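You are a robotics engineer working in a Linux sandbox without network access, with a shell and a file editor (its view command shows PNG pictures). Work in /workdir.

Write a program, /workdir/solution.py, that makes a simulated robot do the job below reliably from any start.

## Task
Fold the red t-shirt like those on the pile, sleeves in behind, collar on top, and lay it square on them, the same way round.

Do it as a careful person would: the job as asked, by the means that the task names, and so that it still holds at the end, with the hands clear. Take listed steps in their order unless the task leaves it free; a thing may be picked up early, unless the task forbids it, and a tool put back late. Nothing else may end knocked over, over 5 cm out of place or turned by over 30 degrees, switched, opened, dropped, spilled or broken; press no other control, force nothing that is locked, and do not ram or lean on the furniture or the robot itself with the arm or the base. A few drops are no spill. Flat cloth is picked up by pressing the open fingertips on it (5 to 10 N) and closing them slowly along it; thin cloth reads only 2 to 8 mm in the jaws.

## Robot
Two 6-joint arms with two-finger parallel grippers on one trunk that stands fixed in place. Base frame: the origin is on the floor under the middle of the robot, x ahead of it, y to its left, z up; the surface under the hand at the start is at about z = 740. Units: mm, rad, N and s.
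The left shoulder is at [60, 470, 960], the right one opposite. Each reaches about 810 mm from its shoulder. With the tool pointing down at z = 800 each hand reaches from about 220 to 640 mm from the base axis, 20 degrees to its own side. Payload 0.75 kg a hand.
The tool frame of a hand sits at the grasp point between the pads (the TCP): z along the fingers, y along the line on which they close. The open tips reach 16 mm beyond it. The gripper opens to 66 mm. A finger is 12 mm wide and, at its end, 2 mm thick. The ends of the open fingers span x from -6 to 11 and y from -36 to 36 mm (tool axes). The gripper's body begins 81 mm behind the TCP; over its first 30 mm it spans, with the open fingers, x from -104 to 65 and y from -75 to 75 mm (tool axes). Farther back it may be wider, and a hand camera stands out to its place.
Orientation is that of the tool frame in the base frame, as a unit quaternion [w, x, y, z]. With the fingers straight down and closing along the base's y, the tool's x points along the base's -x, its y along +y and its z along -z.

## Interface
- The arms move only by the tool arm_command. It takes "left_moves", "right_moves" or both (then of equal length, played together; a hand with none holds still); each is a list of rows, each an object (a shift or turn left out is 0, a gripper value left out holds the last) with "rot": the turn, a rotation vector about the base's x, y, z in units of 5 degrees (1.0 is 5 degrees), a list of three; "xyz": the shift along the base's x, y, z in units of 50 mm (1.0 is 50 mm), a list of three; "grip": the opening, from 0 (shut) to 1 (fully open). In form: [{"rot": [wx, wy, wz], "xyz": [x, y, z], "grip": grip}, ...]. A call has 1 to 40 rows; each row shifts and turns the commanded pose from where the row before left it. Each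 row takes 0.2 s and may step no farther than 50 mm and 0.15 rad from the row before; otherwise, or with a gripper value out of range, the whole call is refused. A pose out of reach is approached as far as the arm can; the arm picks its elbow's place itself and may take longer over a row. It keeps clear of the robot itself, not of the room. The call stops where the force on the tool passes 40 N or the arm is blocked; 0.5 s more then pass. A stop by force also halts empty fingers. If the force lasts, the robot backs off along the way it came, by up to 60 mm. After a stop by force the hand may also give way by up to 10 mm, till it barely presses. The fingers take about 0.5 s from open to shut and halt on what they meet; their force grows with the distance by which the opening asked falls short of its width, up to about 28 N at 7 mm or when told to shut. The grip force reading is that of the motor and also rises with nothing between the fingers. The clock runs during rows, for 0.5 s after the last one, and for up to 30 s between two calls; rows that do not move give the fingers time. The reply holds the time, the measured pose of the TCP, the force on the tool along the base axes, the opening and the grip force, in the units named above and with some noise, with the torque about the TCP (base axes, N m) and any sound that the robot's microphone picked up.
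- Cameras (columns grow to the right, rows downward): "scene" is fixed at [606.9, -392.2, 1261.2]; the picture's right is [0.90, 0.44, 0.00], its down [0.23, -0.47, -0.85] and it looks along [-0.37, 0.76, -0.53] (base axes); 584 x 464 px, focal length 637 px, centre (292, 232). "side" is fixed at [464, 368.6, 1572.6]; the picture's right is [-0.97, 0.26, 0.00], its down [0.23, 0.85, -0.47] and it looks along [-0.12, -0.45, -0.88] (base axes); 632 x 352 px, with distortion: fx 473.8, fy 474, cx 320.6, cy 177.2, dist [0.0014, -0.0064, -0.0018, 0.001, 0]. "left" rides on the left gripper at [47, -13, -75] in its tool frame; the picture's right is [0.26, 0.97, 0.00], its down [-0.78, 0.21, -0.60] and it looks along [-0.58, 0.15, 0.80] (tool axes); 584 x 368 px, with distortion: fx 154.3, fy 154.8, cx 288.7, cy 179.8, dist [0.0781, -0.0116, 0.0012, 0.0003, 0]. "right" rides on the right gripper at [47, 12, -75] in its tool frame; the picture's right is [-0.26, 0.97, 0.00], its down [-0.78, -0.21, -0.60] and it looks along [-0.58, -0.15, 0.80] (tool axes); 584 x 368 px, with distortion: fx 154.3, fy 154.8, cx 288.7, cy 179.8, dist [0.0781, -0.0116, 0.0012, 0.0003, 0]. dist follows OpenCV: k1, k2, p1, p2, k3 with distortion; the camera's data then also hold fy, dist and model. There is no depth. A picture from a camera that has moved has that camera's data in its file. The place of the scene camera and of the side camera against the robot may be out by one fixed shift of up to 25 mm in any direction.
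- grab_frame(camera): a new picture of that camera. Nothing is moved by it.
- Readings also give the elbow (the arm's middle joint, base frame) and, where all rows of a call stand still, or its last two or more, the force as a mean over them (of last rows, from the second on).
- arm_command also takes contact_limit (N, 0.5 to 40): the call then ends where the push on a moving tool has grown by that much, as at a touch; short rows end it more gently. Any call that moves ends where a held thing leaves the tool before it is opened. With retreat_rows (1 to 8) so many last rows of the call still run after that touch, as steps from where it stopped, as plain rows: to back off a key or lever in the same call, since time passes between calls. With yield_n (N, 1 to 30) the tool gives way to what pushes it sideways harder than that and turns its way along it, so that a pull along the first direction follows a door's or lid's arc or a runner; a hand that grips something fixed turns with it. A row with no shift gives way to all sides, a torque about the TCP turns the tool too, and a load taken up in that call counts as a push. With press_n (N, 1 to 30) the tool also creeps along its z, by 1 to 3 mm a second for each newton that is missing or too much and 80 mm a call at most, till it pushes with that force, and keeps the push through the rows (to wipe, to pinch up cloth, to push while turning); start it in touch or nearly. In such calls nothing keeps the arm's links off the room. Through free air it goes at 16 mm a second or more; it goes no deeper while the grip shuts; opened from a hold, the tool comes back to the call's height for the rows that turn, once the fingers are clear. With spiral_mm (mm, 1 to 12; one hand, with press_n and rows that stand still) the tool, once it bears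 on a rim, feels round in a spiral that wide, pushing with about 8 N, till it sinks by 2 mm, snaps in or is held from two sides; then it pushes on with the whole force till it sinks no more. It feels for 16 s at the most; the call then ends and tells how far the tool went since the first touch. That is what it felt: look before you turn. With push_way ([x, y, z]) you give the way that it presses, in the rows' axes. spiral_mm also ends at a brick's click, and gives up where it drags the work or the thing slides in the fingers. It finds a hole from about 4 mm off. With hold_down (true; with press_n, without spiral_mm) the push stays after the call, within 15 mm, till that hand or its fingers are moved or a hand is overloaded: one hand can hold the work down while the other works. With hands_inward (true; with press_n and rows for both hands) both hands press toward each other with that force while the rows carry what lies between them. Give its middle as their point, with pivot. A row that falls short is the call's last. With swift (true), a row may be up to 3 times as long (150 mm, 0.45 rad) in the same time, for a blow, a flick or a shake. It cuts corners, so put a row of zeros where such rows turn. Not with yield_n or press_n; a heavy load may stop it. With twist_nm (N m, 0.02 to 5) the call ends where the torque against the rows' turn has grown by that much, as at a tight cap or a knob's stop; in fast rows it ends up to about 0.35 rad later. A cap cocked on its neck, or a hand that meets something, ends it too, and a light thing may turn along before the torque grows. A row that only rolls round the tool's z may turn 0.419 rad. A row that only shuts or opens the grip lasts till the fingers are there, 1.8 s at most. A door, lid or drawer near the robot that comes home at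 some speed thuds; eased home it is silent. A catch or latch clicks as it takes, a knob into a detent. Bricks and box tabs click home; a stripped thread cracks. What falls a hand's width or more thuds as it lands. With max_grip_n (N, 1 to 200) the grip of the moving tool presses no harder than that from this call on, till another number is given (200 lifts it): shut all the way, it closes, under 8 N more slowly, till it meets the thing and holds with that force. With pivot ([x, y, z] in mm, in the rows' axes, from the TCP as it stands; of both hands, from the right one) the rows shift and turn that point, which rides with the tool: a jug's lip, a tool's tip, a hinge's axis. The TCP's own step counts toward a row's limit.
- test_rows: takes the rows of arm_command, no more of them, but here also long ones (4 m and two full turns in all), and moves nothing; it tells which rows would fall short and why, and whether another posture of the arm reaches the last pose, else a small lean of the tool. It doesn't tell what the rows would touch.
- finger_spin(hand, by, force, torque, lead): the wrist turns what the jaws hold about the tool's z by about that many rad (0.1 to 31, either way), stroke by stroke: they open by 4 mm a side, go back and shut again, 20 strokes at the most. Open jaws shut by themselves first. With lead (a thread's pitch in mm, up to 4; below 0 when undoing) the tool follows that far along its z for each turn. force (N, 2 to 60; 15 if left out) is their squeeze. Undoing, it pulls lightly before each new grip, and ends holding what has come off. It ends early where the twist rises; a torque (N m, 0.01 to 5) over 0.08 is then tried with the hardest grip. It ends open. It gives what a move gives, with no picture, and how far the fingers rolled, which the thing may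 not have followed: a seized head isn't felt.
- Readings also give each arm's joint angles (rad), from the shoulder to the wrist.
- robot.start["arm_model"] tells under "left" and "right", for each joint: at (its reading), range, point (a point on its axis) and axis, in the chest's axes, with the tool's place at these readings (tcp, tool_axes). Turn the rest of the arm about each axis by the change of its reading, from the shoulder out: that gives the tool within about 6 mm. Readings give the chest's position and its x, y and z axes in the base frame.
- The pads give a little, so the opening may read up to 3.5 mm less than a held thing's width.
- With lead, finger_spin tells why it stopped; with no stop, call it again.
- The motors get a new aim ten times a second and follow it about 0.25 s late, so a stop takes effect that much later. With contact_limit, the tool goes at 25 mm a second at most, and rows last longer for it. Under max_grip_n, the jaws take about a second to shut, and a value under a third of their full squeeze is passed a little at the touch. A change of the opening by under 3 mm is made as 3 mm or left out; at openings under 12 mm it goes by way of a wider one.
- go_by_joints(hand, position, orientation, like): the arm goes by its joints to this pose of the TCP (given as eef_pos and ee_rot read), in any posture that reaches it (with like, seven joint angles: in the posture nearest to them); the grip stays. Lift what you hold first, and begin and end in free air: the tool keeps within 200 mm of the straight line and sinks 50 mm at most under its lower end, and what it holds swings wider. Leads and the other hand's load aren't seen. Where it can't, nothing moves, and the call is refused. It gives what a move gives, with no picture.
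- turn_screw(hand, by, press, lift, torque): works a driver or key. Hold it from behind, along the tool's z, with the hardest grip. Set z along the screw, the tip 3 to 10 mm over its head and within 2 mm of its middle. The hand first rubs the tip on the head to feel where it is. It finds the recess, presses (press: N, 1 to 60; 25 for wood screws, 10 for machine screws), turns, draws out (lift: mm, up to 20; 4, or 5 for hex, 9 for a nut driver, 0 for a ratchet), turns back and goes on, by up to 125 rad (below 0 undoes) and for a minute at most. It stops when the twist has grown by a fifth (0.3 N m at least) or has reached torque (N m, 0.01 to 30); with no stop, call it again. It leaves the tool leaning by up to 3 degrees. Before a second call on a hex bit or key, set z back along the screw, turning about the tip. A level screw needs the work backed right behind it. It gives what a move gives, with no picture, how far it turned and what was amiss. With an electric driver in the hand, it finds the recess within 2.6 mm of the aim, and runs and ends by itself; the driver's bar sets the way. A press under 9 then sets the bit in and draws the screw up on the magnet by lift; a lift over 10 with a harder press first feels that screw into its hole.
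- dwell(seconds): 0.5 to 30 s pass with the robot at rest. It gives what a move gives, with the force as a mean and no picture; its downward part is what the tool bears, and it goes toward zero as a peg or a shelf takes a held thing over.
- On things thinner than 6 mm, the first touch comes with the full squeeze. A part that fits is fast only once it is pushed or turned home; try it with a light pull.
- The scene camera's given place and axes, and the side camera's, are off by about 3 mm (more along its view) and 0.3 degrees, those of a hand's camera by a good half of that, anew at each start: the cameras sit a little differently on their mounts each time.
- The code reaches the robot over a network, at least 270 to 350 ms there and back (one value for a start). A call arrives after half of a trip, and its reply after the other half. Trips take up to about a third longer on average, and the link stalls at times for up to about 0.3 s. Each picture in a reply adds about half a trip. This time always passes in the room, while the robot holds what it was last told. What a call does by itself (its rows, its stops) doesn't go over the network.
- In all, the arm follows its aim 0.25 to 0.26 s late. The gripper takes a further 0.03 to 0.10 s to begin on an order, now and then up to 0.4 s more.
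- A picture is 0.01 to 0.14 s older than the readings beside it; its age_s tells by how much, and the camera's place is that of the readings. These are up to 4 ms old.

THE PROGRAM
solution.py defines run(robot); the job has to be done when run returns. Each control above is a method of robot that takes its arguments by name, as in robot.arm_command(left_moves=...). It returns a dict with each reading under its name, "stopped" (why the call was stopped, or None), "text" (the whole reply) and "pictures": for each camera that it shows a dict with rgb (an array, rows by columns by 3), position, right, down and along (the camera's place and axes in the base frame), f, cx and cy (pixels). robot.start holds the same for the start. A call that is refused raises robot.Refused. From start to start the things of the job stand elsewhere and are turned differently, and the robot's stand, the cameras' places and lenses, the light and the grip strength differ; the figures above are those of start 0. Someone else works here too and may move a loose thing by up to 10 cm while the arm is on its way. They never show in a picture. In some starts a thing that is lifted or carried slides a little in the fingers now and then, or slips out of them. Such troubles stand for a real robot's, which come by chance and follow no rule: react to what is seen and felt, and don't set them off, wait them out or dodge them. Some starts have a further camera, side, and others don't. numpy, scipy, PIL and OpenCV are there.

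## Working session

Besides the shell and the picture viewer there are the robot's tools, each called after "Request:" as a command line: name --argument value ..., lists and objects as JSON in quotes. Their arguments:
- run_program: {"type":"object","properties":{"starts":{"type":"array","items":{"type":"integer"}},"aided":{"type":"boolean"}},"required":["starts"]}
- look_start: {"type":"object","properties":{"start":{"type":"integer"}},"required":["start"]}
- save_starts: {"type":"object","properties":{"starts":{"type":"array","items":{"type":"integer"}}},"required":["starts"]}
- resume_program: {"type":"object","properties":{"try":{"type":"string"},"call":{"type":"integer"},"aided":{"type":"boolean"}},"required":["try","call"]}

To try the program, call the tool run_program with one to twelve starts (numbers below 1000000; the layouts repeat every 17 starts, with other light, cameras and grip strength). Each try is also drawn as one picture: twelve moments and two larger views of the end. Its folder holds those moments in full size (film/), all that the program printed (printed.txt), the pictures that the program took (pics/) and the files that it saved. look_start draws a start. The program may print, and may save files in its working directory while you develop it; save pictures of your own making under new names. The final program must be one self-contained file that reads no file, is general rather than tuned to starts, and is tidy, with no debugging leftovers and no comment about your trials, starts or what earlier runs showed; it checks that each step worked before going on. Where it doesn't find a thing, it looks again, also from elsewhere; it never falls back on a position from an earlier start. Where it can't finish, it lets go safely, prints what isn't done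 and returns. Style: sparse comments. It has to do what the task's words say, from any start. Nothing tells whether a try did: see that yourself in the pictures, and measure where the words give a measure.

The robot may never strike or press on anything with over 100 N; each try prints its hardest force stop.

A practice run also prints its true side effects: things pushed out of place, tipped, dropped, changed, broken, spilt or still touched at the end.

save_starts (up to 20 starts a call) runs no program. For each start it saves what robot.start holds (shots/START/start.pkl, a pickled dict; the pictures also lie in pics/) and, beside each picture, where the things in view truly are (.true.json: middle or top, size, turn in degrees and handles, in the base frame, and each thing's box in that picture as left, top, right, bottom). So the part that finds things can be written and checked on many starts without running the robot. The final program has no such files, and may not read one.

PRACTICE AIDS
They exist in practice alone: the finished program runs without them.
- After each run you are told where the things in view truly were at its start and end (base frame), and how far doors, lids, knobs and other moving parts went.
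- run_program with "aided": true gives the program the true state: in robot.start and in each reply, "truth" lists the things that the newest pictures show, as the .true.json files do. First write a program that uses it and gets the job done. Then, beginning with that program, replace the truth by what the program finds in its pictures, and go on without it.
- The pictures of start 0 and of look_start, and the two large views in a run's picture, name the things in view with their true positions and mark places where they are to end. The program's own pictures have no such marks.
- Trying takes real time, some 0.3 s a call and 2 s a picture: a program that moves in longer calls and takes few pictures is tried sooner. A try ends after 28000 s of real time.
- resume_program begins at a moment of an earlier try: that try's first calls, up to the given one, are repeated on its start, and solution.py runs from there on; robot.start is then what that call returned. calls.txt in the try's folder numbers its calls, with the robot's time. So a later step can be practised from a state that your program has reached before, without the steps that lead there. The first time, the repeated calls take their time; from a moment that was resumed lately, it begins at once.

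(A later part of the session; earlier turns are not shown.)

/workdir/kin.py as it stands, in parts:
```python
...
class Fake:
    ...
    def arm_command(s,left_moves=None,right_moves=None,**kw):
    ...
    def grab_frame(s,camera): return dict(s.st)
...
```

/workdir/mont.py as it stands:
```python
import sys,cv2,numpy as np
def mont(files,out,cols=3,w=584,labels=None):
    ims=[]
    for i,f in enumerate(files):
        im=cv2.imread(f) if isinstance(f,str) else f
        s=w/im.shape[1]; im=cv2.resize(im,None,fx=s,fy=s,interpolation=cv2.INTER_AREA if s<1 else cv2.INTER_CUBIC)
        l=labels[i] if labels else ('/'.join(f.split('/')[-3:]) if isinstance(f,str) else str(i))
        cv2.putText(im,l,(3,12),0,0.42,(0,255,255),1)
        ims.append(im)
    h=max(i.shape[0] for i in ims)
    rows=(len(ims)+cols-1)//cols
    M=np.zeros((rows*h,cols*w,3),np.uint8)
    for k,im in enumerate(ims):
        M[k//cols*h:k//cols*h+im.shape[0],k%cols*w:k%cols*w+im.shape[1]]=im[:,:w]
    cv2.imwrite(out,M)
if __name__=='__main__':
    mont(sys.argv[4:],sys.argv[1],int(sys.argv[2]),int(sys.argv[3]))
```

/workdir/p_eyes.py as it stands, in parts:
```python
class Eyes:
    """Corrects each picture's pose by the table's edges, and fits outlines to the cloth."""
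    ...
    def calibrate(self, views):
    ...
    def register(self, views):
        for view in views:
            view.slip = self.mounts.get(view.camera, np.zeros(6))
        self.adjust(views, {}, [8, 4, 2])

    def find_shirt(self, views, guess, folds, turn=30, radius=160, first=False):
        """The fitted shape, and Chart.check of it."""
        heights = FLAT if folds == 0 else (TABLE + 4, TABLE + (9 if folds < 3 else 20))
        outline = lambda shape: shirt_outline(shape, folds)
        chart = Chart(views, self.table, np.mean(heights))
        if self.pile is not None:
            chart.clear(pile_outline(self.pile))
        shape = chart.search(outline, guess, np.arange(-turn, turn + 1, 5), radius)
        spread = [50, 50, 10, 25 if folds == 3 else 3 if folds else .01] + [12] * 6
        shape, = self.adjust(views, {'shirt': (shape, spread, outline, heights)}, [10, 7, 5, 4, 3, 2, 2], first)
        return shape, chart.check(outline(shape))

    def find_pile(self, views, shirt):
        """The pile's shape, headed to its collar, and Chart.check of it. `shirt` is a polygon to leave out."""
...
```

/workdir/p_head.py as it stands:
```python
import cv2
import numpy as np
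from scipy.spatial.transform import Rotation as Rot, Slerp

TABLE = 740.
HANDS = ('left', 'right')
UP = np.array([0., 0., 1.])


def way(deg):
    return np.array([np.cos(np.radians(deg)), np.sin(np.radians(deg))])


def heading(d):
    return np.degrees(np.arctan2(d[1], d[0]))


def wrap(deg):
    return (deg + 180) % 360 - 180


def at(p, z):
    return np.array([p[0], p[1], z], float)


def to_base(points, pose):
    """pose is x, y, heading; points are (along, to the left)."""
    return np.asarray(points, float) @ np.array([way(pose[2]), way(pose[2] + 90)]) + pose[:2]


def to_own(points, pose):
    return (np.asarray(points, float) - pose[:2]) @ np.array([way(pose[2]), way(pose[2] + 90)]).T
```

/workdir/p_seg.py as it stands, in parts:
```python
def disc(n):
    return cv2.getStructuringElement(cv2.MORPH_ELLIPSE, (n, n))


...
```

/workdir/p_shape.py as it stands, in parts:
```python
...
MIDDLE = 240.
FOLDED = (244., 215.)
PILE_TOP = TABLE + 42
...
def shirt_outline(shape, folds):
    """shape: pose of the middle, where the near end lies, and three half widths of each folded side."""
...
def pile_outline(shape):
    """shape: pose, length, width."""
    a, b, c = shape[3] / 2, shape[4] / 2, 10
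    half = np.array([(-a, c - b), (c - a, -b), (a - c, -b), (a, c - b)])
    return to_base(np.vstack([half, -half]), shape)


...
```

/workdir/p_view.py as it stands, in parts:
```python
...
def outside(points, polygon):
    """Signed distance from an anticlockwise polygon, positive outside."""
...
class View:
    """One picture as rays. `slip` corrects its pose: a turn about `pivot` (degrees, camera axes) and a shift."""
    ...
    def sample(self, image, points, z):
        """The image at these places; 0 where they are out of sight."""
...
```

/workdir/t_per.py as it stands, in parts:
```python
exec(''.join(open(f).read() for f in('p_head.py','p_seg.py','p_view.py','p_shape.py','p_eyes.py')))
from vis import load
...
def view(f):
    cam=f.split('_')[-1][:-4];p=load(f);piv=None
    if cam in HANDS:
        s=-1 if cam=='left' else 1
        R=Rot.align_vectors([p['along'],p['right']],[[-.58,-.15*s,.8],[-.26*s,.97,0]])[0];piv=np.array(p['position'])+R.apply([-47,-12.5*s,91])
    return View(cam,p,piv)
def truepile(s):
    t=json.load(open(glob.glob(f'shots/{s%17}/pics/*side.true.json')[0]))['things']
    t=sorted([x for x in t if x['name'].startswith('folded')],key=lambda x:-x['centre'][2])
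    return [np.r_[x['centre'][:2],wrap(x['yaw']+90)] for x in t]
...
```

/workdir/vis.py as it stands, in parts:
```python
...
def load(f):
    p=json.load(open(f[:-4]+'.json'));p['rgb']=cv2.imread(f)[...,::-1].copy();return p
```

View /workdir/v/a.png

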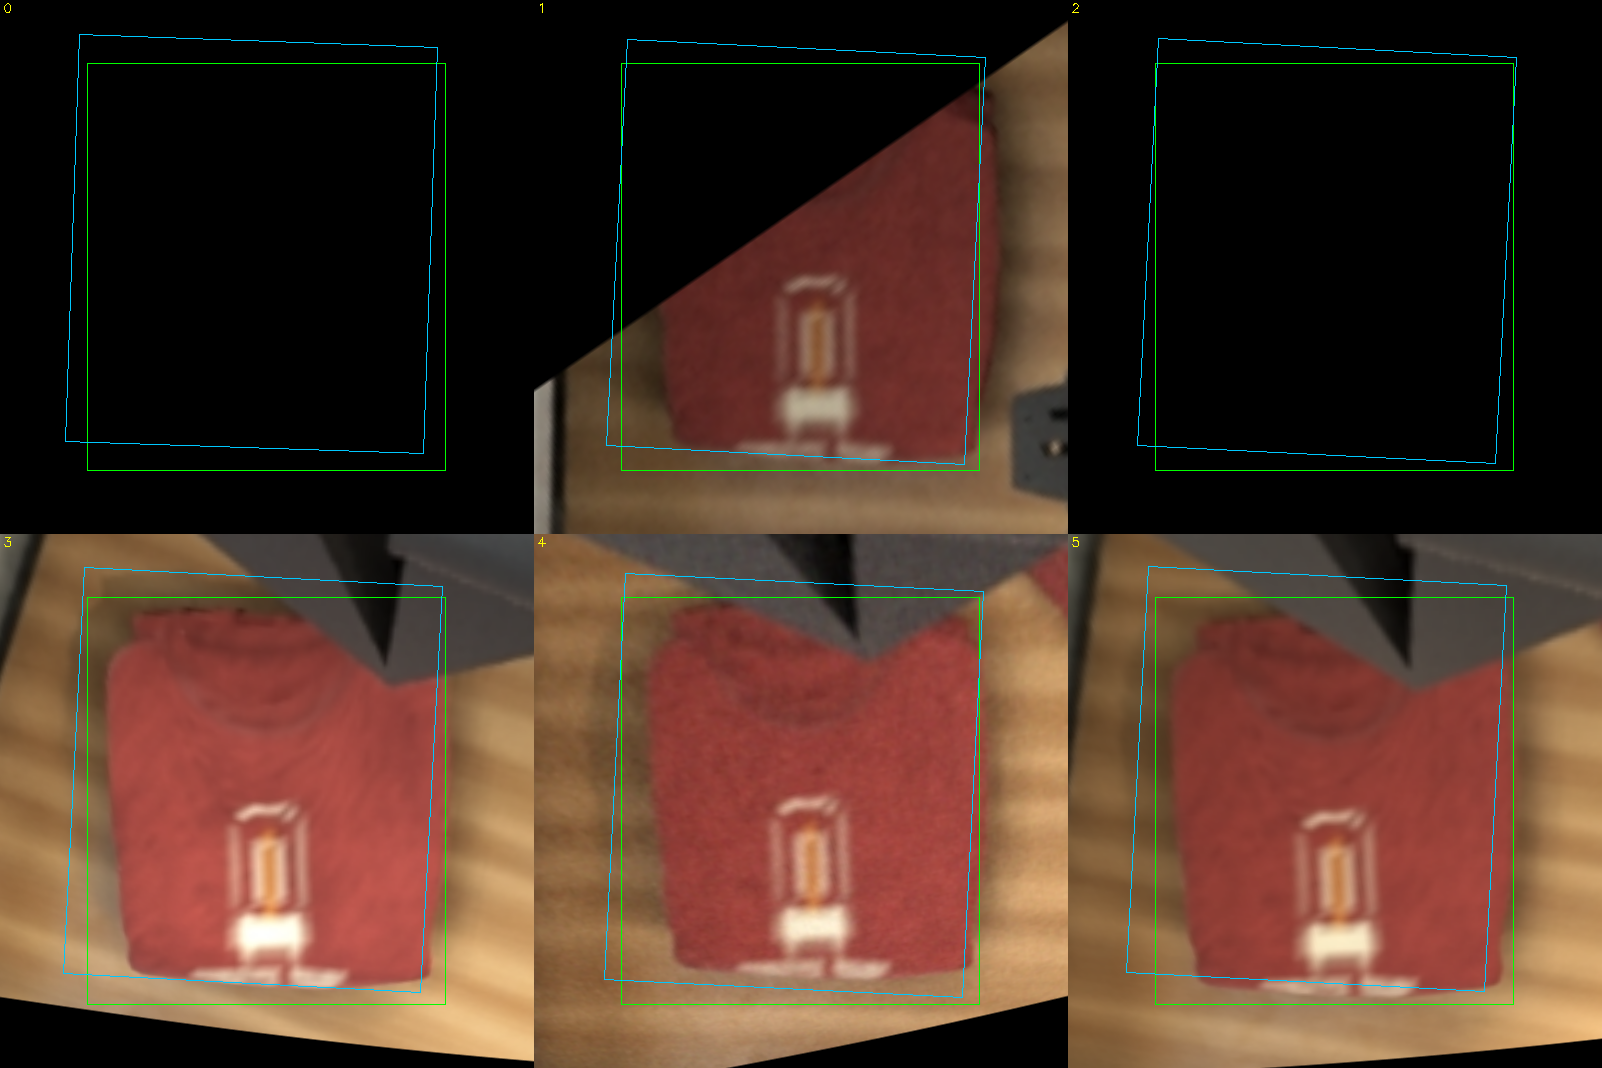

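```bash
cd /workdir; python3 - <<'E'
s=open('p_shape.py').read()
s=s.replace('''    a, b, c = shape[3] / 2, shape[4] / 2, 10
    half = np.array([(-a, c - b), (c - a, -b), (a - c, -b), (a, c - b)])
    return to_base(np.vstack([half, -half]), shape)
''','''    a, b = shape[3] / 2, shape[4] / 2
    half = np.array([(-a, b - 12), (0, b), (a - 25, b), (a, b - 15)])
    return to_base(np.vstack([half * (1, -1), half[::-1]]), shape)
''').replace('FOLDED = (244., 215.)','FOLDED = (230., 205.)')
open('p_shape.py','w').write(s)
E
cat > p_arms.py <<'E'
SHOULDER = {'left': np.array([60., 470., 960.]), 'right': np.array([60., -470., 960.])}
SIDE = {'left': 1, 'right': -1}
OPEN = 66.


class Unfinished(Exception):
    pass


def pose(p, z, yaw, lean=(0., 0.)):
    """Fingers down and closing across `yaw`; `lean` is the way that they point, in degrees."""
    return np.r_[p[0], p[1], z, yaw, lean]


def rotation(q):
    return (Rot.from_rotvec([q[5], -q[4], 0], degrees=True) * Rot.from_euler('z', q[3], degrees=True)
            * Rot.from_quat([0, 1, 0, 0]))


def stretch(hand, q):
    return np.linalg.norm(q[:3] - rotation(q).apply([0, 0, 200]) - SHOULDER[hand])


def in_reach(hand, q):
    """The pose, leaned outward as far as the arm needs it."""
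    q = q.copy()
    while stretch(hand, q) > 592 and np.hypot(*q[4:]) < 50:
        q[4:] += way(heading(q[:3] - SHOULDER[hand]))
    return q


class Arms:
    def __init__(self, robot):
        self.robot = robot
        self.reply = robot.start
        self.aim = {h: self.read(h) for h in HANDS}

    def read(self, hand, near_yaw=0.):
        turn = Rot.from_quat(np.roll(self.reply[hand + '_ee_rot'], -1))
        z = turn.apply(UP)
        lean = np.degrees(np.arccos(-z[2])) * way(heading(z))
        rest = turn.inv() * rotation(np.r_[0, 0, 0, near_yaw, lean])
        return np.r_[self.reply[hand + '_eef_pos'], near_yaw + rest.as_rotvec(degrees=True)[2], lean]

    def width(self, hand):
        return self.reply[hand + '_gripper_width']

    def play(self, paths, **options):
        """paths: hand -> list of (pose, opening or None). False if the robot stopped on the way."""
        for first in range(0, max(map(len, paths.values())), 40):
            moves = {}
            for hand, path in paths.items():
                rows = moves[hand + '_moves'] = []
                for q, opening in path[first:first + 40]:
                    turn = rotation(q) * rotation(self.aim[hand]).inv()
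                    rows.append({'xyz': ((q - self.aim[hand])[:3] / 50).tolist(),
                                 'rot': (turn.as_rotvec(degrees=True) / 5).tolist()})
                    if opening is not None:
                        rows[-1]['grip'] = float(opening / OPEN)
                    self.aim[hand] = q
            self.reply = self.robot.arm_command(**moves, **options)
            trace_move(self, paths)
            if self.reply.get('stopped'):
                for hand in paths:
                    self.aim[hand] = self.read(hand, self.aim[hand][3])
                return False
        return True

    def move(self, stops, speed=240., opening=None, rest=0, **options):
        """stops: list of {hand: pose}; the hands pass them together, easing in and out."""
        lines = {h: np.array([self.aim[h]] + [in_reach(h, s[h]) for s in stops]) for h in stops[0]}
        legs = np.max([np.maximum(np.linalg.norm(d[:, :3], axis=1) / speed, np.linalg.norm(d[:, 3:], axis=1) / 40)
                       for d in (np.diff(line, axis=0) for line in lines.values())], 0)
        clock = np.r_[0, np.cumsum(legs + 1e-4)]
        count = int(np.ceil(clock[-1] / .2)) + 2
        pace = np.minimum(np.minimum(np.arange(count), np.arange(count)[::-1]) + .5, 2)
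        times = np.r_[np.cumsum(pace) / pace.sum(), np.ones(rest)] * clock[-1]
        return self.play({h: [(np.array([np.interp(t, clock, c) for c in line.T]), opening) for t in times]
                          for h, line in lines.items()}, **options)

    def shifted(self, hands, shift):
        return {h: self.aim[h] + np.r_[shift, 0, 0, 0] for h in hands}

    def travel(self, goal, opening=None, rest=0):
        """Through free air, clear of the pile."""
        high = lambda q, z: np.r_[q[:2], max(q[2], z), q[3:]]
        stops = [{h: high(self.aim[h], TABLE + 115) for h in goal}, {h: high(goal[h], TABLE + 115) for h in goal}, goal]
        for _ in range(2):
            if self.move(stops, opening=opening, rest=rest):
                return
        raise Unfinished('the arm is blocked on its way')

    def settle(self):
        """Presses and stops shift the robot's aim; at rest in free air it is where the hand is."""
        for hand in HANDS:
            now = self.read(hand, self.aim[hand][3])
            if np.linalg.norm((now - self.aim[hand])[:3]) > 7:
                self.aim[hand][:3] = now[:3]

    def let_go(self, hands, opening=26.):
        self.play({h: [(self.aim[h] + np.r_[0, 0, dz, 0, 0, 0], opening) for dz in (.5, 1, 1)] for h in hands})
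        self.move([self.shifted(hands, 70 * UP)])


E
cat > p_job.py <<'E'
PRESS = TABLE + 10
TOUCH = TABLE + 18
LOOKS = ({'left': pose((430, 420), 1130, -90, (0, -25)), 'right': pose((400, -250), 1130, 90, (0, 25))},
         {'left': pose((400, 330), 1150, 0, (0, -8)), 'right': pose((350, -170), 1130, 0, (8, 8))},
         {'left': pose((480, 330), 1080, -60, (5, -10)), 'right': pose((430, -200), 1080, 60, (10, 15))})


class Job:
    def __init__(self, robot):
        self.robot = robot
        self.arms = Arms(robot)
        self.eyes = Eyes()
        self.shirt = None
        self.folds = 0

    def shoot(self, poses):
        self.arms.travel(poses, opening=0., rest=4)
        self.arms.settle()
        views = []
        for camera in list(poses) + ['scene']:
            pivot = self.arms.read(camera)[:3] if camera in HANDS else None
            views.append(View(camera, self.robot.grab_frame(camera=camera)['pictures'][camera], pivot))
        return views

    def pile_looks(self):
        x, y = (450, 550) if self.eyes.pile is None else self.eyes.pile[:2]
        return [{'left': pose((x + dx, y - dy), z, yaw)} for dx, dy, z, yaw in
                ((0, 30, 1130, 0), (10, 110, 1080, 40), (-40, 0, 1100, -20))]

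    def survey(self):
        """Finds the table, the flat shirt and the pile."""
        views = self.shoot({**LOOKS[0], **self.pile_looks()[0]})
        for poses in LOOKS:
            views += self.shoot(poses)[:2]
            if not self.eyes.calibrate(views):
                continue
            self.shirt, (seen, match, _) = self.eyes.find_shirt(views, np.r_[0, 0, 0, 0, [100.] * 6], 0, 180, np.inf, True)
            if seen > .8 and match > .9:
                trace_shirt(self, 'survey', seen, match, _)
                return self.locate_pile(views)
        raise Unfinished('no shirt is seen lying flat')

    def locate_pile(self, views=()):
        views = list(views)
        for k in range(0 if views else 1, 4):
            if k:
                more = self.shoot(self.pile_looks()[k - 1])
                self.eyes.register(more)
                views += more
            pile, (seen, match, _) = self.eyes.find_pile(views, shirt_outline(self.shirt, self.folds))
            trace_pile(self, pile, seen, match)
            if match > .85:
                self.eyes.pile = pile
                if seen > .93 or k == 3:
                    return
        raise Unfinished('the pile is not seen')

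    def locate_shirt(self, guess, folds, order=(0, 1, 2)):
        """True if the shirt lies as it should after so many folds."""
        views = []
        for k in order:
            more = self.shoot(LOOKS[k])
            self.eyes.register(more)
            views += more
            self.shirt, (seen, match, spill) = self.eyes.find_shirt(views, guess, folds)
            self.folds = folds
            trace_shirt(self, 'look', seen, match, spill)
            if seen > .9 and match > .93 and spill < 25:
                return True
        return False

    def press_points(self, goal, span):
        """A spot on the cloth for each hand that stays in its reach all the way to the goal."""
        grid = np.mgrid[-220:221:10, -160:161:10].reshape(2, -1).T.astype(float)
        grid = grid[outside(to_base(grid, self.shirt), shirt_outline(self.shirt, self.folds)) < -T['inset']]
        halfway = (self.shirt[:3] + goal) / 2
        points = {}
        for hand in HANDS:
            far = np.max([np.linalg.norm(to_base(grid, p) - SHOULDER[hand][:2], axis=1)
                          for p in (self.shirt, halfway, goal)], 0)
            wish = SIDE[hand] * span * way(T['line'] - halfway[2])
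            points[hand] = grid[np.argmin(np.linalg.norm(grid - wish, axis=1) + 3 * np.maximum(far - 590, 0))]
        return points

    def slide(self, goal, points, yaws, opening, speed=130.):
        """Presses the fingertips on the cloth and carries it over the table."""
        start = self.shirt[:3]

        def hands(t, z):
            p = start + t * (goal - start) + np.sin(np.pi * t) * np.array([12 if self.folds == 0 else 0, 8, 0])
            return {h: pose(to_base(points[h], p), z, yaws[h] + (t - .5) * (goal - start)[2]) for h in points}

        self.arms.travel(hands(0, TABLE + 90), opening)
        if self.arms.move([hands(0, PRESS)], 200):
            self.arms.move([hands(t, PRESS) for t in np.linspace(0, 1, 9)[1:]], speed)
        self.arms.move([self.arms.shifted(points, 90 * UP)], 200)

    def arrange(self, goal, span, yaws, opening, order):
        """Brings the shirt to where both hands can work on it."""
        for attempt in range(5):
            turn = wrap(goal[2] - self.shirt[2])
            if abs(turn) < 9 and (np.abs(goal[:2] - self.shirt[:2]) < (35, 25)).all():
                return
            step = np.r_[goal[:2], self.shirt[2] + np.clip(turn * 1.05, -105, 105)]
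            self.slide(step, self.press_points(step, span), yaws, opening)
            if not self.locate_shirt(np.r_[step, self.shirt[3:]], self.folds, order):
                raise Unfinished('the shirt has rumpled')
        raise Unfinished('the shirt does not slide')

    def pinch(self, spots, opening, least):
        """Pinches the cloth up at these poses, again where a hand got less than `least`."""
        arms = self.arms
        arms.travel({h: q + np.r_[0, 0, 75, 0, 0, 0] for h, q in spots.items()}, opening)
        hands = list(spots)
        for attempt in range(4):
            arms.move([{h: spots[h] for h in hands}], 200, opening)
            closing = np.r_[np.linspace(opening, 0, 6)[1:], 0, 0, 0]
            arms.play({h: [(arms.aim[h], w) for w in closing] for h in hands},
                      press_n=T['press'] + attempt, push_way=[0, 0, -1])
            hands = [h for h in hands if arms.width(h) < (least if attempt < 2 else 1.5)]
            if not hands:
                return
            opening = min(opening + 10, OPEN)
            arms.move([arms.shifted(hands, 8 * UP)], 100, 12.)
            arms.move([arms.shifted(hands, 35 * UP)], 100, 26.)
            arms.move([arms.shifted(hands, 0 * UP)], 100, opening)
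        raise Unfinished('the fingers get no hold of the cloth')

    def holding(self, hands):
        return all(self.arms.width(h) > 1.2 for h in hands)

    def fold_side(self, side):
        """Lifts the shirt along the fold line till side and sleeve hang, and lays it down over them."""
        hem, top = T['w1'] if side > 0 else T['w2']
        ends = to_base([(T['utop'] - MIDDLE, side * top), (T['uhem'] - MIDDLE, side * hem)], self.shirt)
        along = heading(ends[0] - ends[1])
        out = side * way(along + 90)
        back, over = T['f1'] if side > 0 else T['f2']

        def hands(s, z, taut=T['taut']):
            return {h: pose(p + s * out + SIDE[h] * taut * way(along), z, along - 90 - 90 * SIDE[h])
                    for h, p in zip(HANDS, ends)}

        self.pinch(hands(0, PRESS, 0), T['op'], 1.5)
        height = T['h']
        self.arms.move([hands(-back * a, TOUCH + height * b) for a, b in ((.08, .33), (.4, .76), (1, 1))], 200)
        self.arms.move([hands(-back * .6, TOUCH + height * .52), hands(over * .3 - back * .25, TOUCH + height * .21),
                        hands(over, TOUCH + T['low'])], 160)
        self.arms.let_go(HANDS)
        guess = self.shirt.copy()
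        guess[:2] += (over + 10) * out
        guess[slice(4, 7) if side > 0 else slice(7, 10)] = np.linspace(hem, top, 3)
        if not self.locate_shirt(guess, self.folds + 1):
            raise Unfinished('a side is not folded in')

    def fold_across(self):
        """Lifts the strip by its middle and lays it down, the hem half first."""
        s = self.shirt
        middle = to_base((T['cut'] - MIDDLE, (s[5] - s[8]) / 2), s)
        half = (s[5] + s[8]) / 2 - T['xin']
        splay = np.interp(half, [45, 55, 65, 84], [24, 19, 14, 10])

        def hands(p, z, turn, lean, taut=T['xtaut']):
            return {h: pose(p + SIDE[h] * (half + taut) * way(turn + 90), z, turn + 90 * SIDE[h],
                            lean * way(turn) - SIDE[h] * splay * way(turn + 90)) for h in HANDS}

        self.pinch(hands(middle, PRESS, s[2], 0, 0), T['xop'], T['xleast'])
        y = 40
        self.arms.move([hands(middle + (20, 0), TABLE + 120, s[2], 10), hands(middle + (70, 0), TABLE + 210, 0, 25),
                        hands(np.array([585, y]), TABLE + 265, 0, 42)], 200)
        trace_snap(self)
        self.arms.move([hands(np.array([x, y]), TABLE + z, 0, lean) for x, z, lean in T['xlay']], T['xspeed'])
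        self.arms.let_go(HANDS)
        guess = s.copy()
        guess[:4] = T['xlay'][-1][0] - 10, y, 0, T['cut']
        if not self.locate_shirt(guess, 3, (1, 0, 2)):
            raise Unfinished('the shirt is not folded in half')

    def bundle(self):
        """The folded shirt's middle and heading, and its half width."""
        s = self.shirt
        left, right = s[4:7].mean(), s[7:10].mean()
        skew = np.degrees((s[6] - s[9] - s[4] + s[7]) / 2 / (470 - s[3]))
        return np.r_[to_base(((s[3] + 486) / 2 - MIDDLE, (left - right) / 2), s), s[2] + skew], (left + right) / 2

    def scoop(self, edge, turn):
        """Runs the outer fingertip in under the edge and shuts on all layers."""
        across = way(turn + 90)
        lean, first, second, last = T['scoop']

        def hand(depth, opening, z=TABLE - 6):
            q = pose(edge - depth * across, z, turn, -lean * across)
            q[:3] -= rotation(q).apply([0, opening / 2 + 1, 16])
            return q

        self.arms.travel({'left': hand(first, OPEN, TABLE + 80)}, OPEN)
        self.arms.move([{'left': hand(first, OPEN)}], 200)
        rows = [(hand(d, OPEN), OPEN) for d in np.linspace(first, second, 5)]
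        rows += [(hand(second + (last - second) * t, OPEN * (1 - t)), OPEN * (1 - t))
                 for t in np.r_[np.linspace(0, 1, 7)[1:], 1, 1, 1]]
        self.arms.play({'left': rows}, press_n=5, push_way=[0, 0, -1])
        return last

    def stack(self):
        """Takes the folded shirt by its edge and draws it up onto the pile."""
        self.locate_pile()
        pile = self.eyes.pile
        across = way(pile[2] + 90)
        middle, half = self.bundle()
        if T['pre']:
            goal = np.r_[pile[:2] - T['pre'] * across, pile[2]]
            centre = to_own(middle[:2], self.shirt)
            step = np.r_[0, 0, self.shirt[2] + goal[2] - middle[2]]
            step[:2] = goal[:2] - to_base(centre, step)
            self.slide(step, {'left': centre}, {'left': (goal[2] + middle[2]) / 2}, OPEN, 150)
            if not self.locate_shirt(np.r_[step, self.shirt[3:]], 3, (1, 0, 2)):
                raise Unfinished('the folded shirt has come undone')
            middle, half = self.bundle()
        edge = to_base((0, half), middle)
        depth = self.scoop(edge, middle[2])
        trace_snap(self)

        def hand(v, z, lean):
            return {'left': pose(pile[:2] + v * across, z, pile[2], lean * across)}

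        lean = T['scoop'][0]
        here = self.arms.aim['left']
        stops = [{'left': here + np.r_[12 * way(middle[2] + 90), 40, 0, 0, 0]}]
        if to_own(here[:2], pile)[1] < -260:
            stops.append(hand(-225, TABLE + 70, -lean * .7))
        self.arms.move(stops + [hand(-135, TOUCH + T['H'], -lean * .5)], 150)
        trace_snap(self)
        end = half - depth + T['end']
        self.arms.move([hand(-75, TOUCH + T['H'], -lean * .25), hand(end - 80, PILE_TOP + 58, T['endlean'] * .4),
                        hand(end - 35, PILE_TOP + 46, T['endlean'] * .8), hand(end, PILE_TOP + T['endz'], T['endlean'])], 120, rest=1)
        trace_snap(self)
        self.arms.let_go(['left'], 33.)
        trace_end(self)

    def work(self):
        self.survey()
        self.arrange(np.array([445, 75, 89.]), 180, {'left': -90, 'right': 50}, 53., (0, 1, 2))
        self.fold_side(1)
        self.fold_side(-1)
        self.arrange(np.array([438, 50, 0.]), T['span'], {'left': 0, 'right': 0}, 33., (1, 0, 2))
        self.fold_across()
        self.stack()


def run(robot):
    trace_start(robot)
    job = Job(robot)
    try:
        job.work()
    except Unfinished as why:
        print('Not done:', why)
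        LOG('NOT DONE', why)
E
cat > p_dbg.py <<'E'
import time,sys
np.set_printoptions(suppress=True,precision=1,linewidth=220)
def LOG(*a):
    with open('log.txt','a') as f: print(*a,file=f)
T=dict(inset=40,line=80,span=125,press=6,op=46.,w1=(103,98),w2=(100,95),utop=448,uhem=22,f1=(150,20),f2=(135,0),taut=4,h=180,low=18,
       cut=248,xin=34,xtaut=2,xop=52.,xleast=1.5,xspeed=160,xlay=((505,238,38),(420,205,32),(345,140,25),(295,52,12)),
       scoop=(40,-12,35,40),pre=0,H=100,end=0,endlean=20,endz=36)
T0=time.time()
STARTX={452:0,339:1,375:2,387:3,386:5,404:7,349:8,382:9,446:11,422:12,354:13,447:14,352:15,431:16}
def startno(robot):
    x,y,z=robot.start['left_eef_pos']
    if int(x)==364: return 4 if y<300 else 6
    if int(x)==452 and y<350: return 10
    return STARTX.get(int(x),-1)
def trace_start(robot):
    n=startno(robot);T.update(VAR.get(n,{}));LOG('LAYOUT',n,VAR.get(n,{}),'cams',list(robot.start['pictures']))
def trace_move(A,paths):
    r=A.reply;f=sys._getframe(2)
    while f.f_code.co_name in('move','play','travel'): f=f.f_back
    s=f"  {f.f_code.co_name:12s} t={r['clock']} real={time.time()-T0:.0f} {r.get('stopped') or ''}"
    for h in paths:
        q=A.read(h,A.aim[h][3]);s+=f" | {h[0]} {q[:3]} e{(q-A.aim[h])[:3]} Fz {r[h+'_ft_force'][2]} w {r[h+'_gripper_width']} {r[h+'_finger_force']}"
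    LOG(s)
def trace_snap(J,cams=('side','scene')):
    for c in cams:
        if c in J.robot.start['pictures']: r=J.robot.grab_frame(camera=c)
    for t in r.get('truth') or []:
        LOG('  TRUTH',{k:v for k,v in t.items() if k not in('box','lies_open','size','tilt','foot_top_z')})
def trace_shirt(J,tag,*q):
    LOG('SHIRT',tag,J.folds,J.shirt,np.round(q,2).tolist(),J.bundle() if J.folds==3 else '','table',J.eyes.table);trace_snap(J,('side',))
def trace_pile(J,pile,*q): LOG('PILE',pile,np.round(q,2).tolist())
def trace_end(J):
    for p in J.pile_looks()[:2]: J.shoot(p)
    J.arms.travel({'left':pose((400,150),1000,0)});trace_snap(J)


E
cat > mk.sh <<'E'
#!/bin/bash
cat p_head.py p_seg.py p_view.py p_shape.py p_eyes.py p_arms.py p_dbg.py var.py p_job.py > solution.py
python3 -m py_compile solution.py
E
cat > var.py <<'E'
VAR={0:dict(),1:dict(pre=285),2:dict(scoop=(25,-10,25,42)),3:dict(scoop=(10,-7,-7,50)),
     4:dict(xin=22,xtaut=5),5:dict(xin=28,xop=62.,pre=285,scoop=(25,-10,25,42)),6:dict(w1=(103,92),w2=(100,90),cut=240),7:dict(xin=40,xop=62.,scoop=(10,-7,-7,50),pre=285),
     8:dict(taut=8,H=80),9:dict(inset=60,span=150,endlean=10),11:dict(op=36.,H=120),12:dict(xspeed=100,cut=256)}


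E
./mk.sh
cat > dry.py <<'E'
"kinematic dry run with ideal perception"
import sys,kin,pickle,importlib.util,numpy as np,io,contextlib
sp=importlib.util.spec_from_file_location('s','solution.py');m=importlib.util.module_from_spec(sp);sp.loader.exec_module(m)
from t_per import truepile
n=int(sys.argv[1]);st=pickle.load(open(f'shots/{n}/start.pkl','rb'));st['stopped']=None
for h in m.HANDS: st[h+'_gripper_width']=8.
F=kin.Fake(st);pl=truepile(n)[0] if n!=13 else np.array([470,555,15.])
m.LOG=lambda *a:print(*a) if a and 't=' in str(a[0]) else None
m.View=lambda *a:None
F.grab_frame=lambda camera:{'pictures':{camera:None}}
S0=np.array(eval(sys.argv[2]) if len(sys.argv)>2 else [492,129,10.])
E=m.Eyes;E.calibrate=lambda s,v:True;E.register=lambda s,v:None
E.find_shirt=lambda s,v,g,f,*a:(np.r_[S0,g[3:]] if a else g.copy(),(1,1,0))
E.find_pile=lambda s,v,sh:(np.r_[pl,230,205],(1,1,0))
m.run(F)
E
for s in 0 1 2 3 5 7 12; do echo == $s; python3 dry.py $s 2>&1 | grep -A2 -E '!!!!|Error|Trace|Not' | cut -c1-170; done; python3 dry.py 0 | tail -1
```

```text
== 0
Traceback (most recent call last):
  File "/workdir/dry.py", line 15, in <module>
    m.run(F)
--
ValueError: Found zero norm quaternions in `quat`.
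== 1
Traceback (most recent call last):
  File "/workdir/dry.py", line 15, in <module>
    m.run(F)
--
ValueError: Found zero norm quaternions in `quat`.
== 2
Traceback (most recent call last):
  File "/workdir/dry.py", line 15, in <module>
    m.run(F)
--
ValueError: Found zero norm quaternions in `quat`.
== 3
Traceback (most recent call last):
  File "/workdir/dry.py", line 15, in <module>
    m.run(F)
--
ValueError: Found zero norm quaternions in `quat`.
== 5
Traceback (most recent call last):
  File "/workdir/dry.py", line 15, in <module>
    m.run(F)
--
ValueError: Found zero norm quaternions in `quat`.
== 7
Traceback (most recent call last):
  File "/workdir/dry.py", line 15, in <module>
    m.run(F)
--
ValueError: Found zero norm quaternions in `quat`.
== 12
Traceback (most recent call last):
  File "/workdir/dry.py", line 15, in <module>
    m.run(F)
--
ValueError: Found zero norm quaternions in `quat`.
   [right] rows 15 ikerr 0.0 dq 0.17 clear 76 reach 591 q4 -0.00..0.00 q5 1.10..1.33 q6 -0.90..0.89 /workdir/solution.py:394: RuntimeWarning: invalid value encountered in arccos
  lean = np.degrees(np.arccos(-z[2])) * way(heading(z))
Traceback (most recent call last):
  File "/workdir/dry.py", line 15, in <module>
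    m.run(F)
    ~~~~~^^^
  File "/workdir/solution.py", line 752, in run
    job.work()
    ~~~~~~~~^^
  File "/workdir/solution.py", line 740, in work
    self.arrange(np.array([445, 75, 89.]), 180, {'left': -90, 'right': 50}, 53., (0, 1, 2))
    ~~~~~~~~~~~~^^^^^^^^^^^^^^^^^^^^^^^^^^^^^^^^^^^^^^^^^^^^^^^^^^^^^^^^^^^^^^^^^^^^^^^^^^^
  File "/workdir/solution.py", line 603, in arrange
    self.slide(step, self.press_points(step, span), yaws, opening)
    ~~~~~~~~~~^^^^^^^^^^^^^^^^^^^^^^^^^^^^^^^^^^^^^^^^^^^^^^^^^^^^
  File "/workdir/solution.py", line 593, in slide
    self.arms.move([hands(t, PRESS) for t in np.linspace(0, 1, 9)[1:]], speed)
    ~~~~~~~~~~~~~~^^^^^^^^^^^^^^^^^^^^^^^^^^^^^^^^^^^^^^^^^^^^^^^^^^^^^^^^^^^^
  File "/workdir/solution.py", line 431, in move
    return self.play({h: [(np.array([np.interp(t, clock, c) for c in line.T]), opening) for t in times]
           ~~~~~~~~~^^^^^^^^^^^^^^^^^^^^^^^^^^^^^^^^^^^^^^^^^^^^^^^^^^^^^^^^^^^^^^^^^^^^^^^^^^^^^^^^^^^
  File "/workdir/solution.py", line 415, in play
    trace_move(self, paths)
    ~~~~~~~~~~^^^^^^^^^^^^^
  File "/workdir/solution.py", line 479, in trace_move
    q=A.read(h,A.aim[h][3]);s+=f" | {h[0]} {q[:3]} e{(q-A.aim[h])[:3]} Fz {r[h+'_ft_force'][2]} w {r[h+'_gripper_width']} {r[h+'_finger_force']}"
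  File "/workdir/solution.py", line 395, in read
    rest = turn.inv() * rotation(np.r_[0, 0, 0, near_yaw, lean])
                        ~~~~~~~~^^^^^^^^^^^^^^^^^^^^^^^^^^^^^^^^
  File "/workdir/solution.py", line 369, in rotation
    return (Rot.from_rotvec([q[5], -q[4], 0], degrees=True) * Rot.from_euler('z', q[3], degrees=True)
            ~~~~~~~~~~~~~~~~~~~~~~~~~~~~~~~~~~~~~~~~~~~~~~~~^~~~~~~~~~~~~~~~~~~~~~~~~~~~~~~~~~~~~~~~~
  File "scipy/spatial/transform/_rotation.pyx", line 2692, in scipy.spatial.transform._rotation.Rotation.__mul__
  File "scipy/spatial/transform/_rotation.pyx", line 870, in scipy.spatial.transform._rotation.Rotation.__init__
ValueError: Found zero norm quaternions in `quat`.
```

```bash
cd /workdir; sed -i 's/np.degrees(np.arccos(-z\[2\])) \* way/np.degrees(np.arctan2(np.hypot(*z[:2]), -z[2])) * way/' p_arms.py; ./mk.sh; for s in 0 1 2 3 5 7 12; do echo == $s; python3 dry.py $s 2>&1 | grep -A2 -E '!!!!|Error|Trace|Not' | cut -c1-170; done; python3 dry.py 0 | tail -1
```

```text
== 0
== 1
== 2
== 3
== 5
== 7
== 12
  trace_end    t=131.4 real=1  | l [ 400.  150. 1000.] e[0. 0. 0.] Fz 0.0 w 8.0 0.1
```

```bash
cd /workdir; cat > t_fold.py <<'E'
exec(open('t_per.py').read().split("if __name__")[0])
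from mont import mont
def picture(views,files,polys,x0=150,x1=800,y0=-250,y1=450,z=745,s=1.5):
    X,Y=np.meshgrid(np.arange(x1,x0,-s),np.arange(y1,y0,-s),indexing='ij');P=np.dstack([X,Y]).astype(float);acc=0;w=1e-6
    for v,f in zip(views,files):
        k=v.sample(v.cloth|v.bare,P,z)[...,None]*.999+.001*v.sample(np.ones_like(v.cloth),P,z)[...,None];acc=acc+k*v.sample(cv2.imread(f),P,z);w=w+k
    im=(acc/w).astype('u1')
    for p in polys: cv2.polylines(im,[np.c_[(y1-p[:,1])/s,(x1-p[:,0])/s].astype('i4')],True,(0,255,0))
    return im
if __name__=='__main__':
  ims=[]
  for s in(7,11,6):
    d=f'runs/006_start{s}/pics/';L=sorted(glob.glob(d+'*_left.png'));R=sorted(glob.glob(d+'*_right.png'))
    V=[view(f) for f in L[1:3]+R[1:3]+[d+'000_scene.png']];E=Eyes();E.calibrate(V)
    sh,q=E.find_shirt(V,np.r_[500,200,0,0,[100.]*6],0,180,np.inf,True);E.pile,q2=E.find_pile(V,shirt_outline(sh,0))
    for fo,fs,g in((1,[L[4],R[4]],[420,75,90,0]),(2,[L[5],R[5]],[420,75,90,0]),(3,[L[7],R[7]],[290,40,0,245])):
        V=[view(f) for f in fs];E.register(V);sh,q=E.find_shirt(V,np.r_[g,[100.]*6],fo);print(s,fo,sh,np.round(q,2).tolist())
        ims.append(picture(V,fs,[shirt_outline(sh,fo)]))
  mont(ims,'v/a.png',3,467)
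E
python3 t_fold.py
```

```text
7 1 [394.2  88.   89.3   5.1 100.   98.   96.9 100.  100.  100. ] [0.86, 0.97, 0.0]
7 2 [413.8  83.6  89.    6.3 113.3 111.5 104.4 107.3 100.   99.8] [0.96, 0.98, 0.0]
7 3 [284.9  60.9   3.5 236.3 102.6 112.  126.  111.9 126.4 103.9] [0.99, 0.98, 18.25]
11 1 [386.9  96.5  90.    1.   92.6  86.2  84.3 100.  100.  100. ] [0.85, 0.96, 0.0]
11 2 [411.7  91.7  88.5   4.3  97.5 105.1 107.1  90.8  94.  102.5] [0.95, 0.98, 0.0]
11 3 [285.4  56.1   5.1 240.6 105.4 115.3 125.4  92.8 117.  109.5] [1.0, 0.99, 5.0]
6 1 [397.4  81.   89.4   3.1  96.8  95.1  95.3 100.  100.  100. ] [0.79, 0.98, 0.0]
6 2 [415.3  76.6  89.    4.4 106.6 100.4 104.3 107.5 102.7 102.1] [0.91, 0.98, 0.0]
6 3 [283.   59.   -0.  237.4 108.6 121.7 100.2 108.8 113.  121.7] [0.94, 0.99, 3.25]
```

View /workdir/v/a.png

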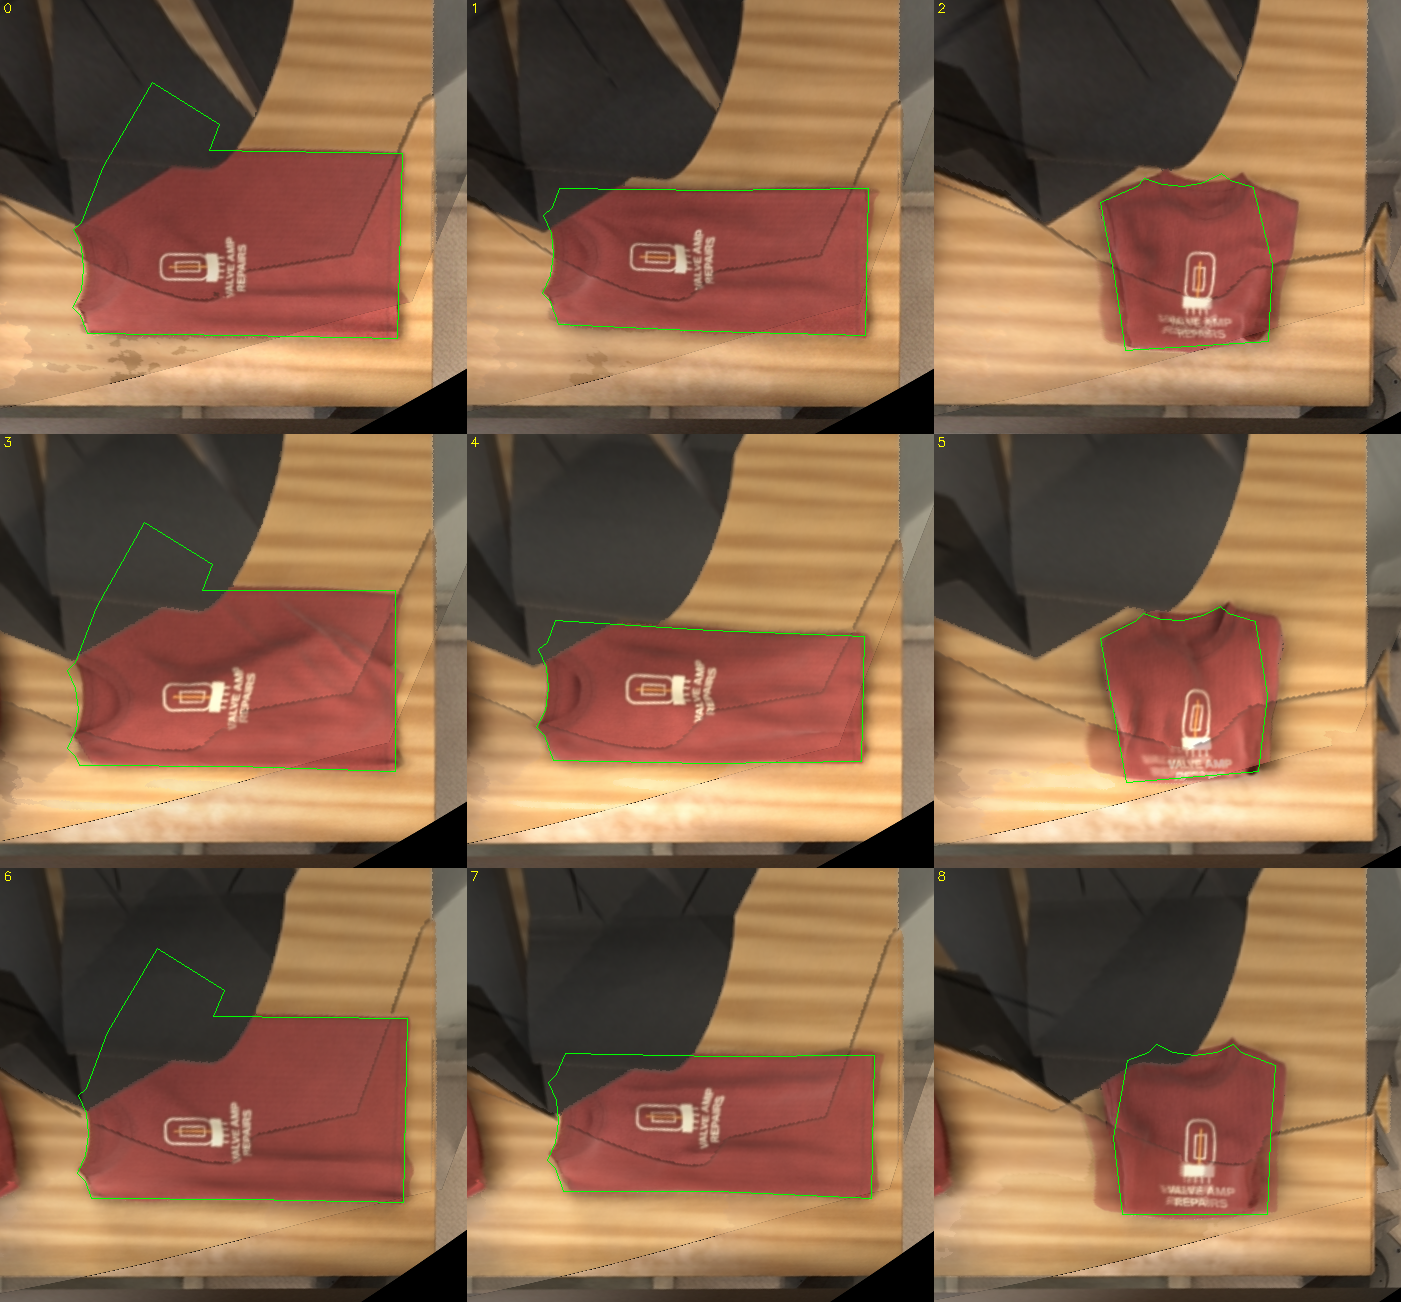

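```bash
cd /workdir; python3 - <<'E'
s=open('p_eyes.py').read()
s=s.replace("heights = FLAT if folds == 0 else (TABLE + 4, TABLE + (9 if folds < 3 else 20))","heights = FLAT if folds == 0 else (TABLE + 4, TABLE + (9 if folds < 3 else 26))")
s=s.replace("+ [12] * 6","+ [20] * 6").replace("[10, 7, 5, 4, 3, 2, 2], first","[16, 12, 8, 6, 4, 3, 3], first")
open('p_eyes.py','w').write(s)
s=open('p_job.py').read()
s=s.replace("""                return True
        return False

    def press""","""                return True
        return match > .8

    def press""")
open('p_job.py','w').write(s)
s=open('p_dbg.py').read()
s=s.replace("def trace_shirt(J,tag,*q):\n","""_vi=View.__init__
def _vinit(s,c,p,pivot=None): _vi(s,c,p,pivot);s.rgb=np.asarray(p['rgb'])[...,::-1].copy()
View.__init__=_vinit
NP=[0]
def merged(views,polys,c,z,name,r=300,s=1.):
    if views[0] is None: return
    X,Y=np.meshgrid(np.arange(c[0]+r,c[0]-r,-s),np.arange(c[1]+r,c[1]-r,-s),indexing='ij');P=np.dstack([X,Y]).astype(float);acc=0;w=1e-9
    for v in views:
        k=v.sample(cv2.erode(cv2.dilate(v.cloth|v.bare,disc(5)),disc(7)),P,z)+1e-4*v.sample(np.ones_like(v.cloth),P,z)
        k=(k*(abs(v.origin[2]-z)/np.linalg.norm(np.dstack([P,0*X+z])-v.origin,axis=2))**12*(1 if v.camera in HANDS else .3))[...,None];acc=acc+k*v.sample(v.rgb,P,z);w=w+k
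    im=(acc/w).astype('u1')
    for p in polys: cv2.polylines(im,[np.c_[(c[1]+r-p[:,1])/s,(c[0]+r-p[:,0])/s].astype('i4')],True,(0,255,0))
    cv2.imwrite(f'm{NP[0]:02d}_{name}.png',im);NP[0]+=1
def trace_shirt(J,tag,*q):
    if J.folds==3: merged(sys._getframe(1).f_locals['views'],[shirt_outline(J.shirt,3)],J.bundle()[0],765,'f3',180,.75)
    else: merged(sys._getframe(1).f_locals['views'],[shirt_outline(J.shirt,J.folds)],J.shirt,745,f'f{J.folds}',300,1.25)
""")
s=s.replace("    for p in J.pile_looks()[:2]: J.shoot(p)\n","""    V=J.shoot(J.pile_looks()[0])+J.shoot(J.pile_looks()[1]);J.eyes.register(V);merged(V[:1],[pile_outline(J.eyes.pile)],J.eyes.pile,797,'end',180,.75)
""")
open('p_dbg.py','w').write(s)
E
./mk.sh; python3 dry.py 1 | tail -1; python3 t_fold.py | grep ' 3 '
```

```text
  trace_end    t=143.2 real=1  | l [ 400.  150. 1000.] e[0. 0. 0.] Fz -1.0 w 8.0 0.0
7 3 [281.8  63.9   1.3 239.9  99.3 112.4 132.2 110.4 123.7 107.6] [0.99, 0.99, 14.25]
11 3 [284.3  59.4   2.2 241.  103.  118.1 108.7  93.3 109.9 122.3] [0.99, 1.0, 1.5]
6 3 [280.6  65.    0.4 241.4 102.1 118.1 101.6 107.5 114.6 125.8] [0.95, 1.0, 0.75]
```

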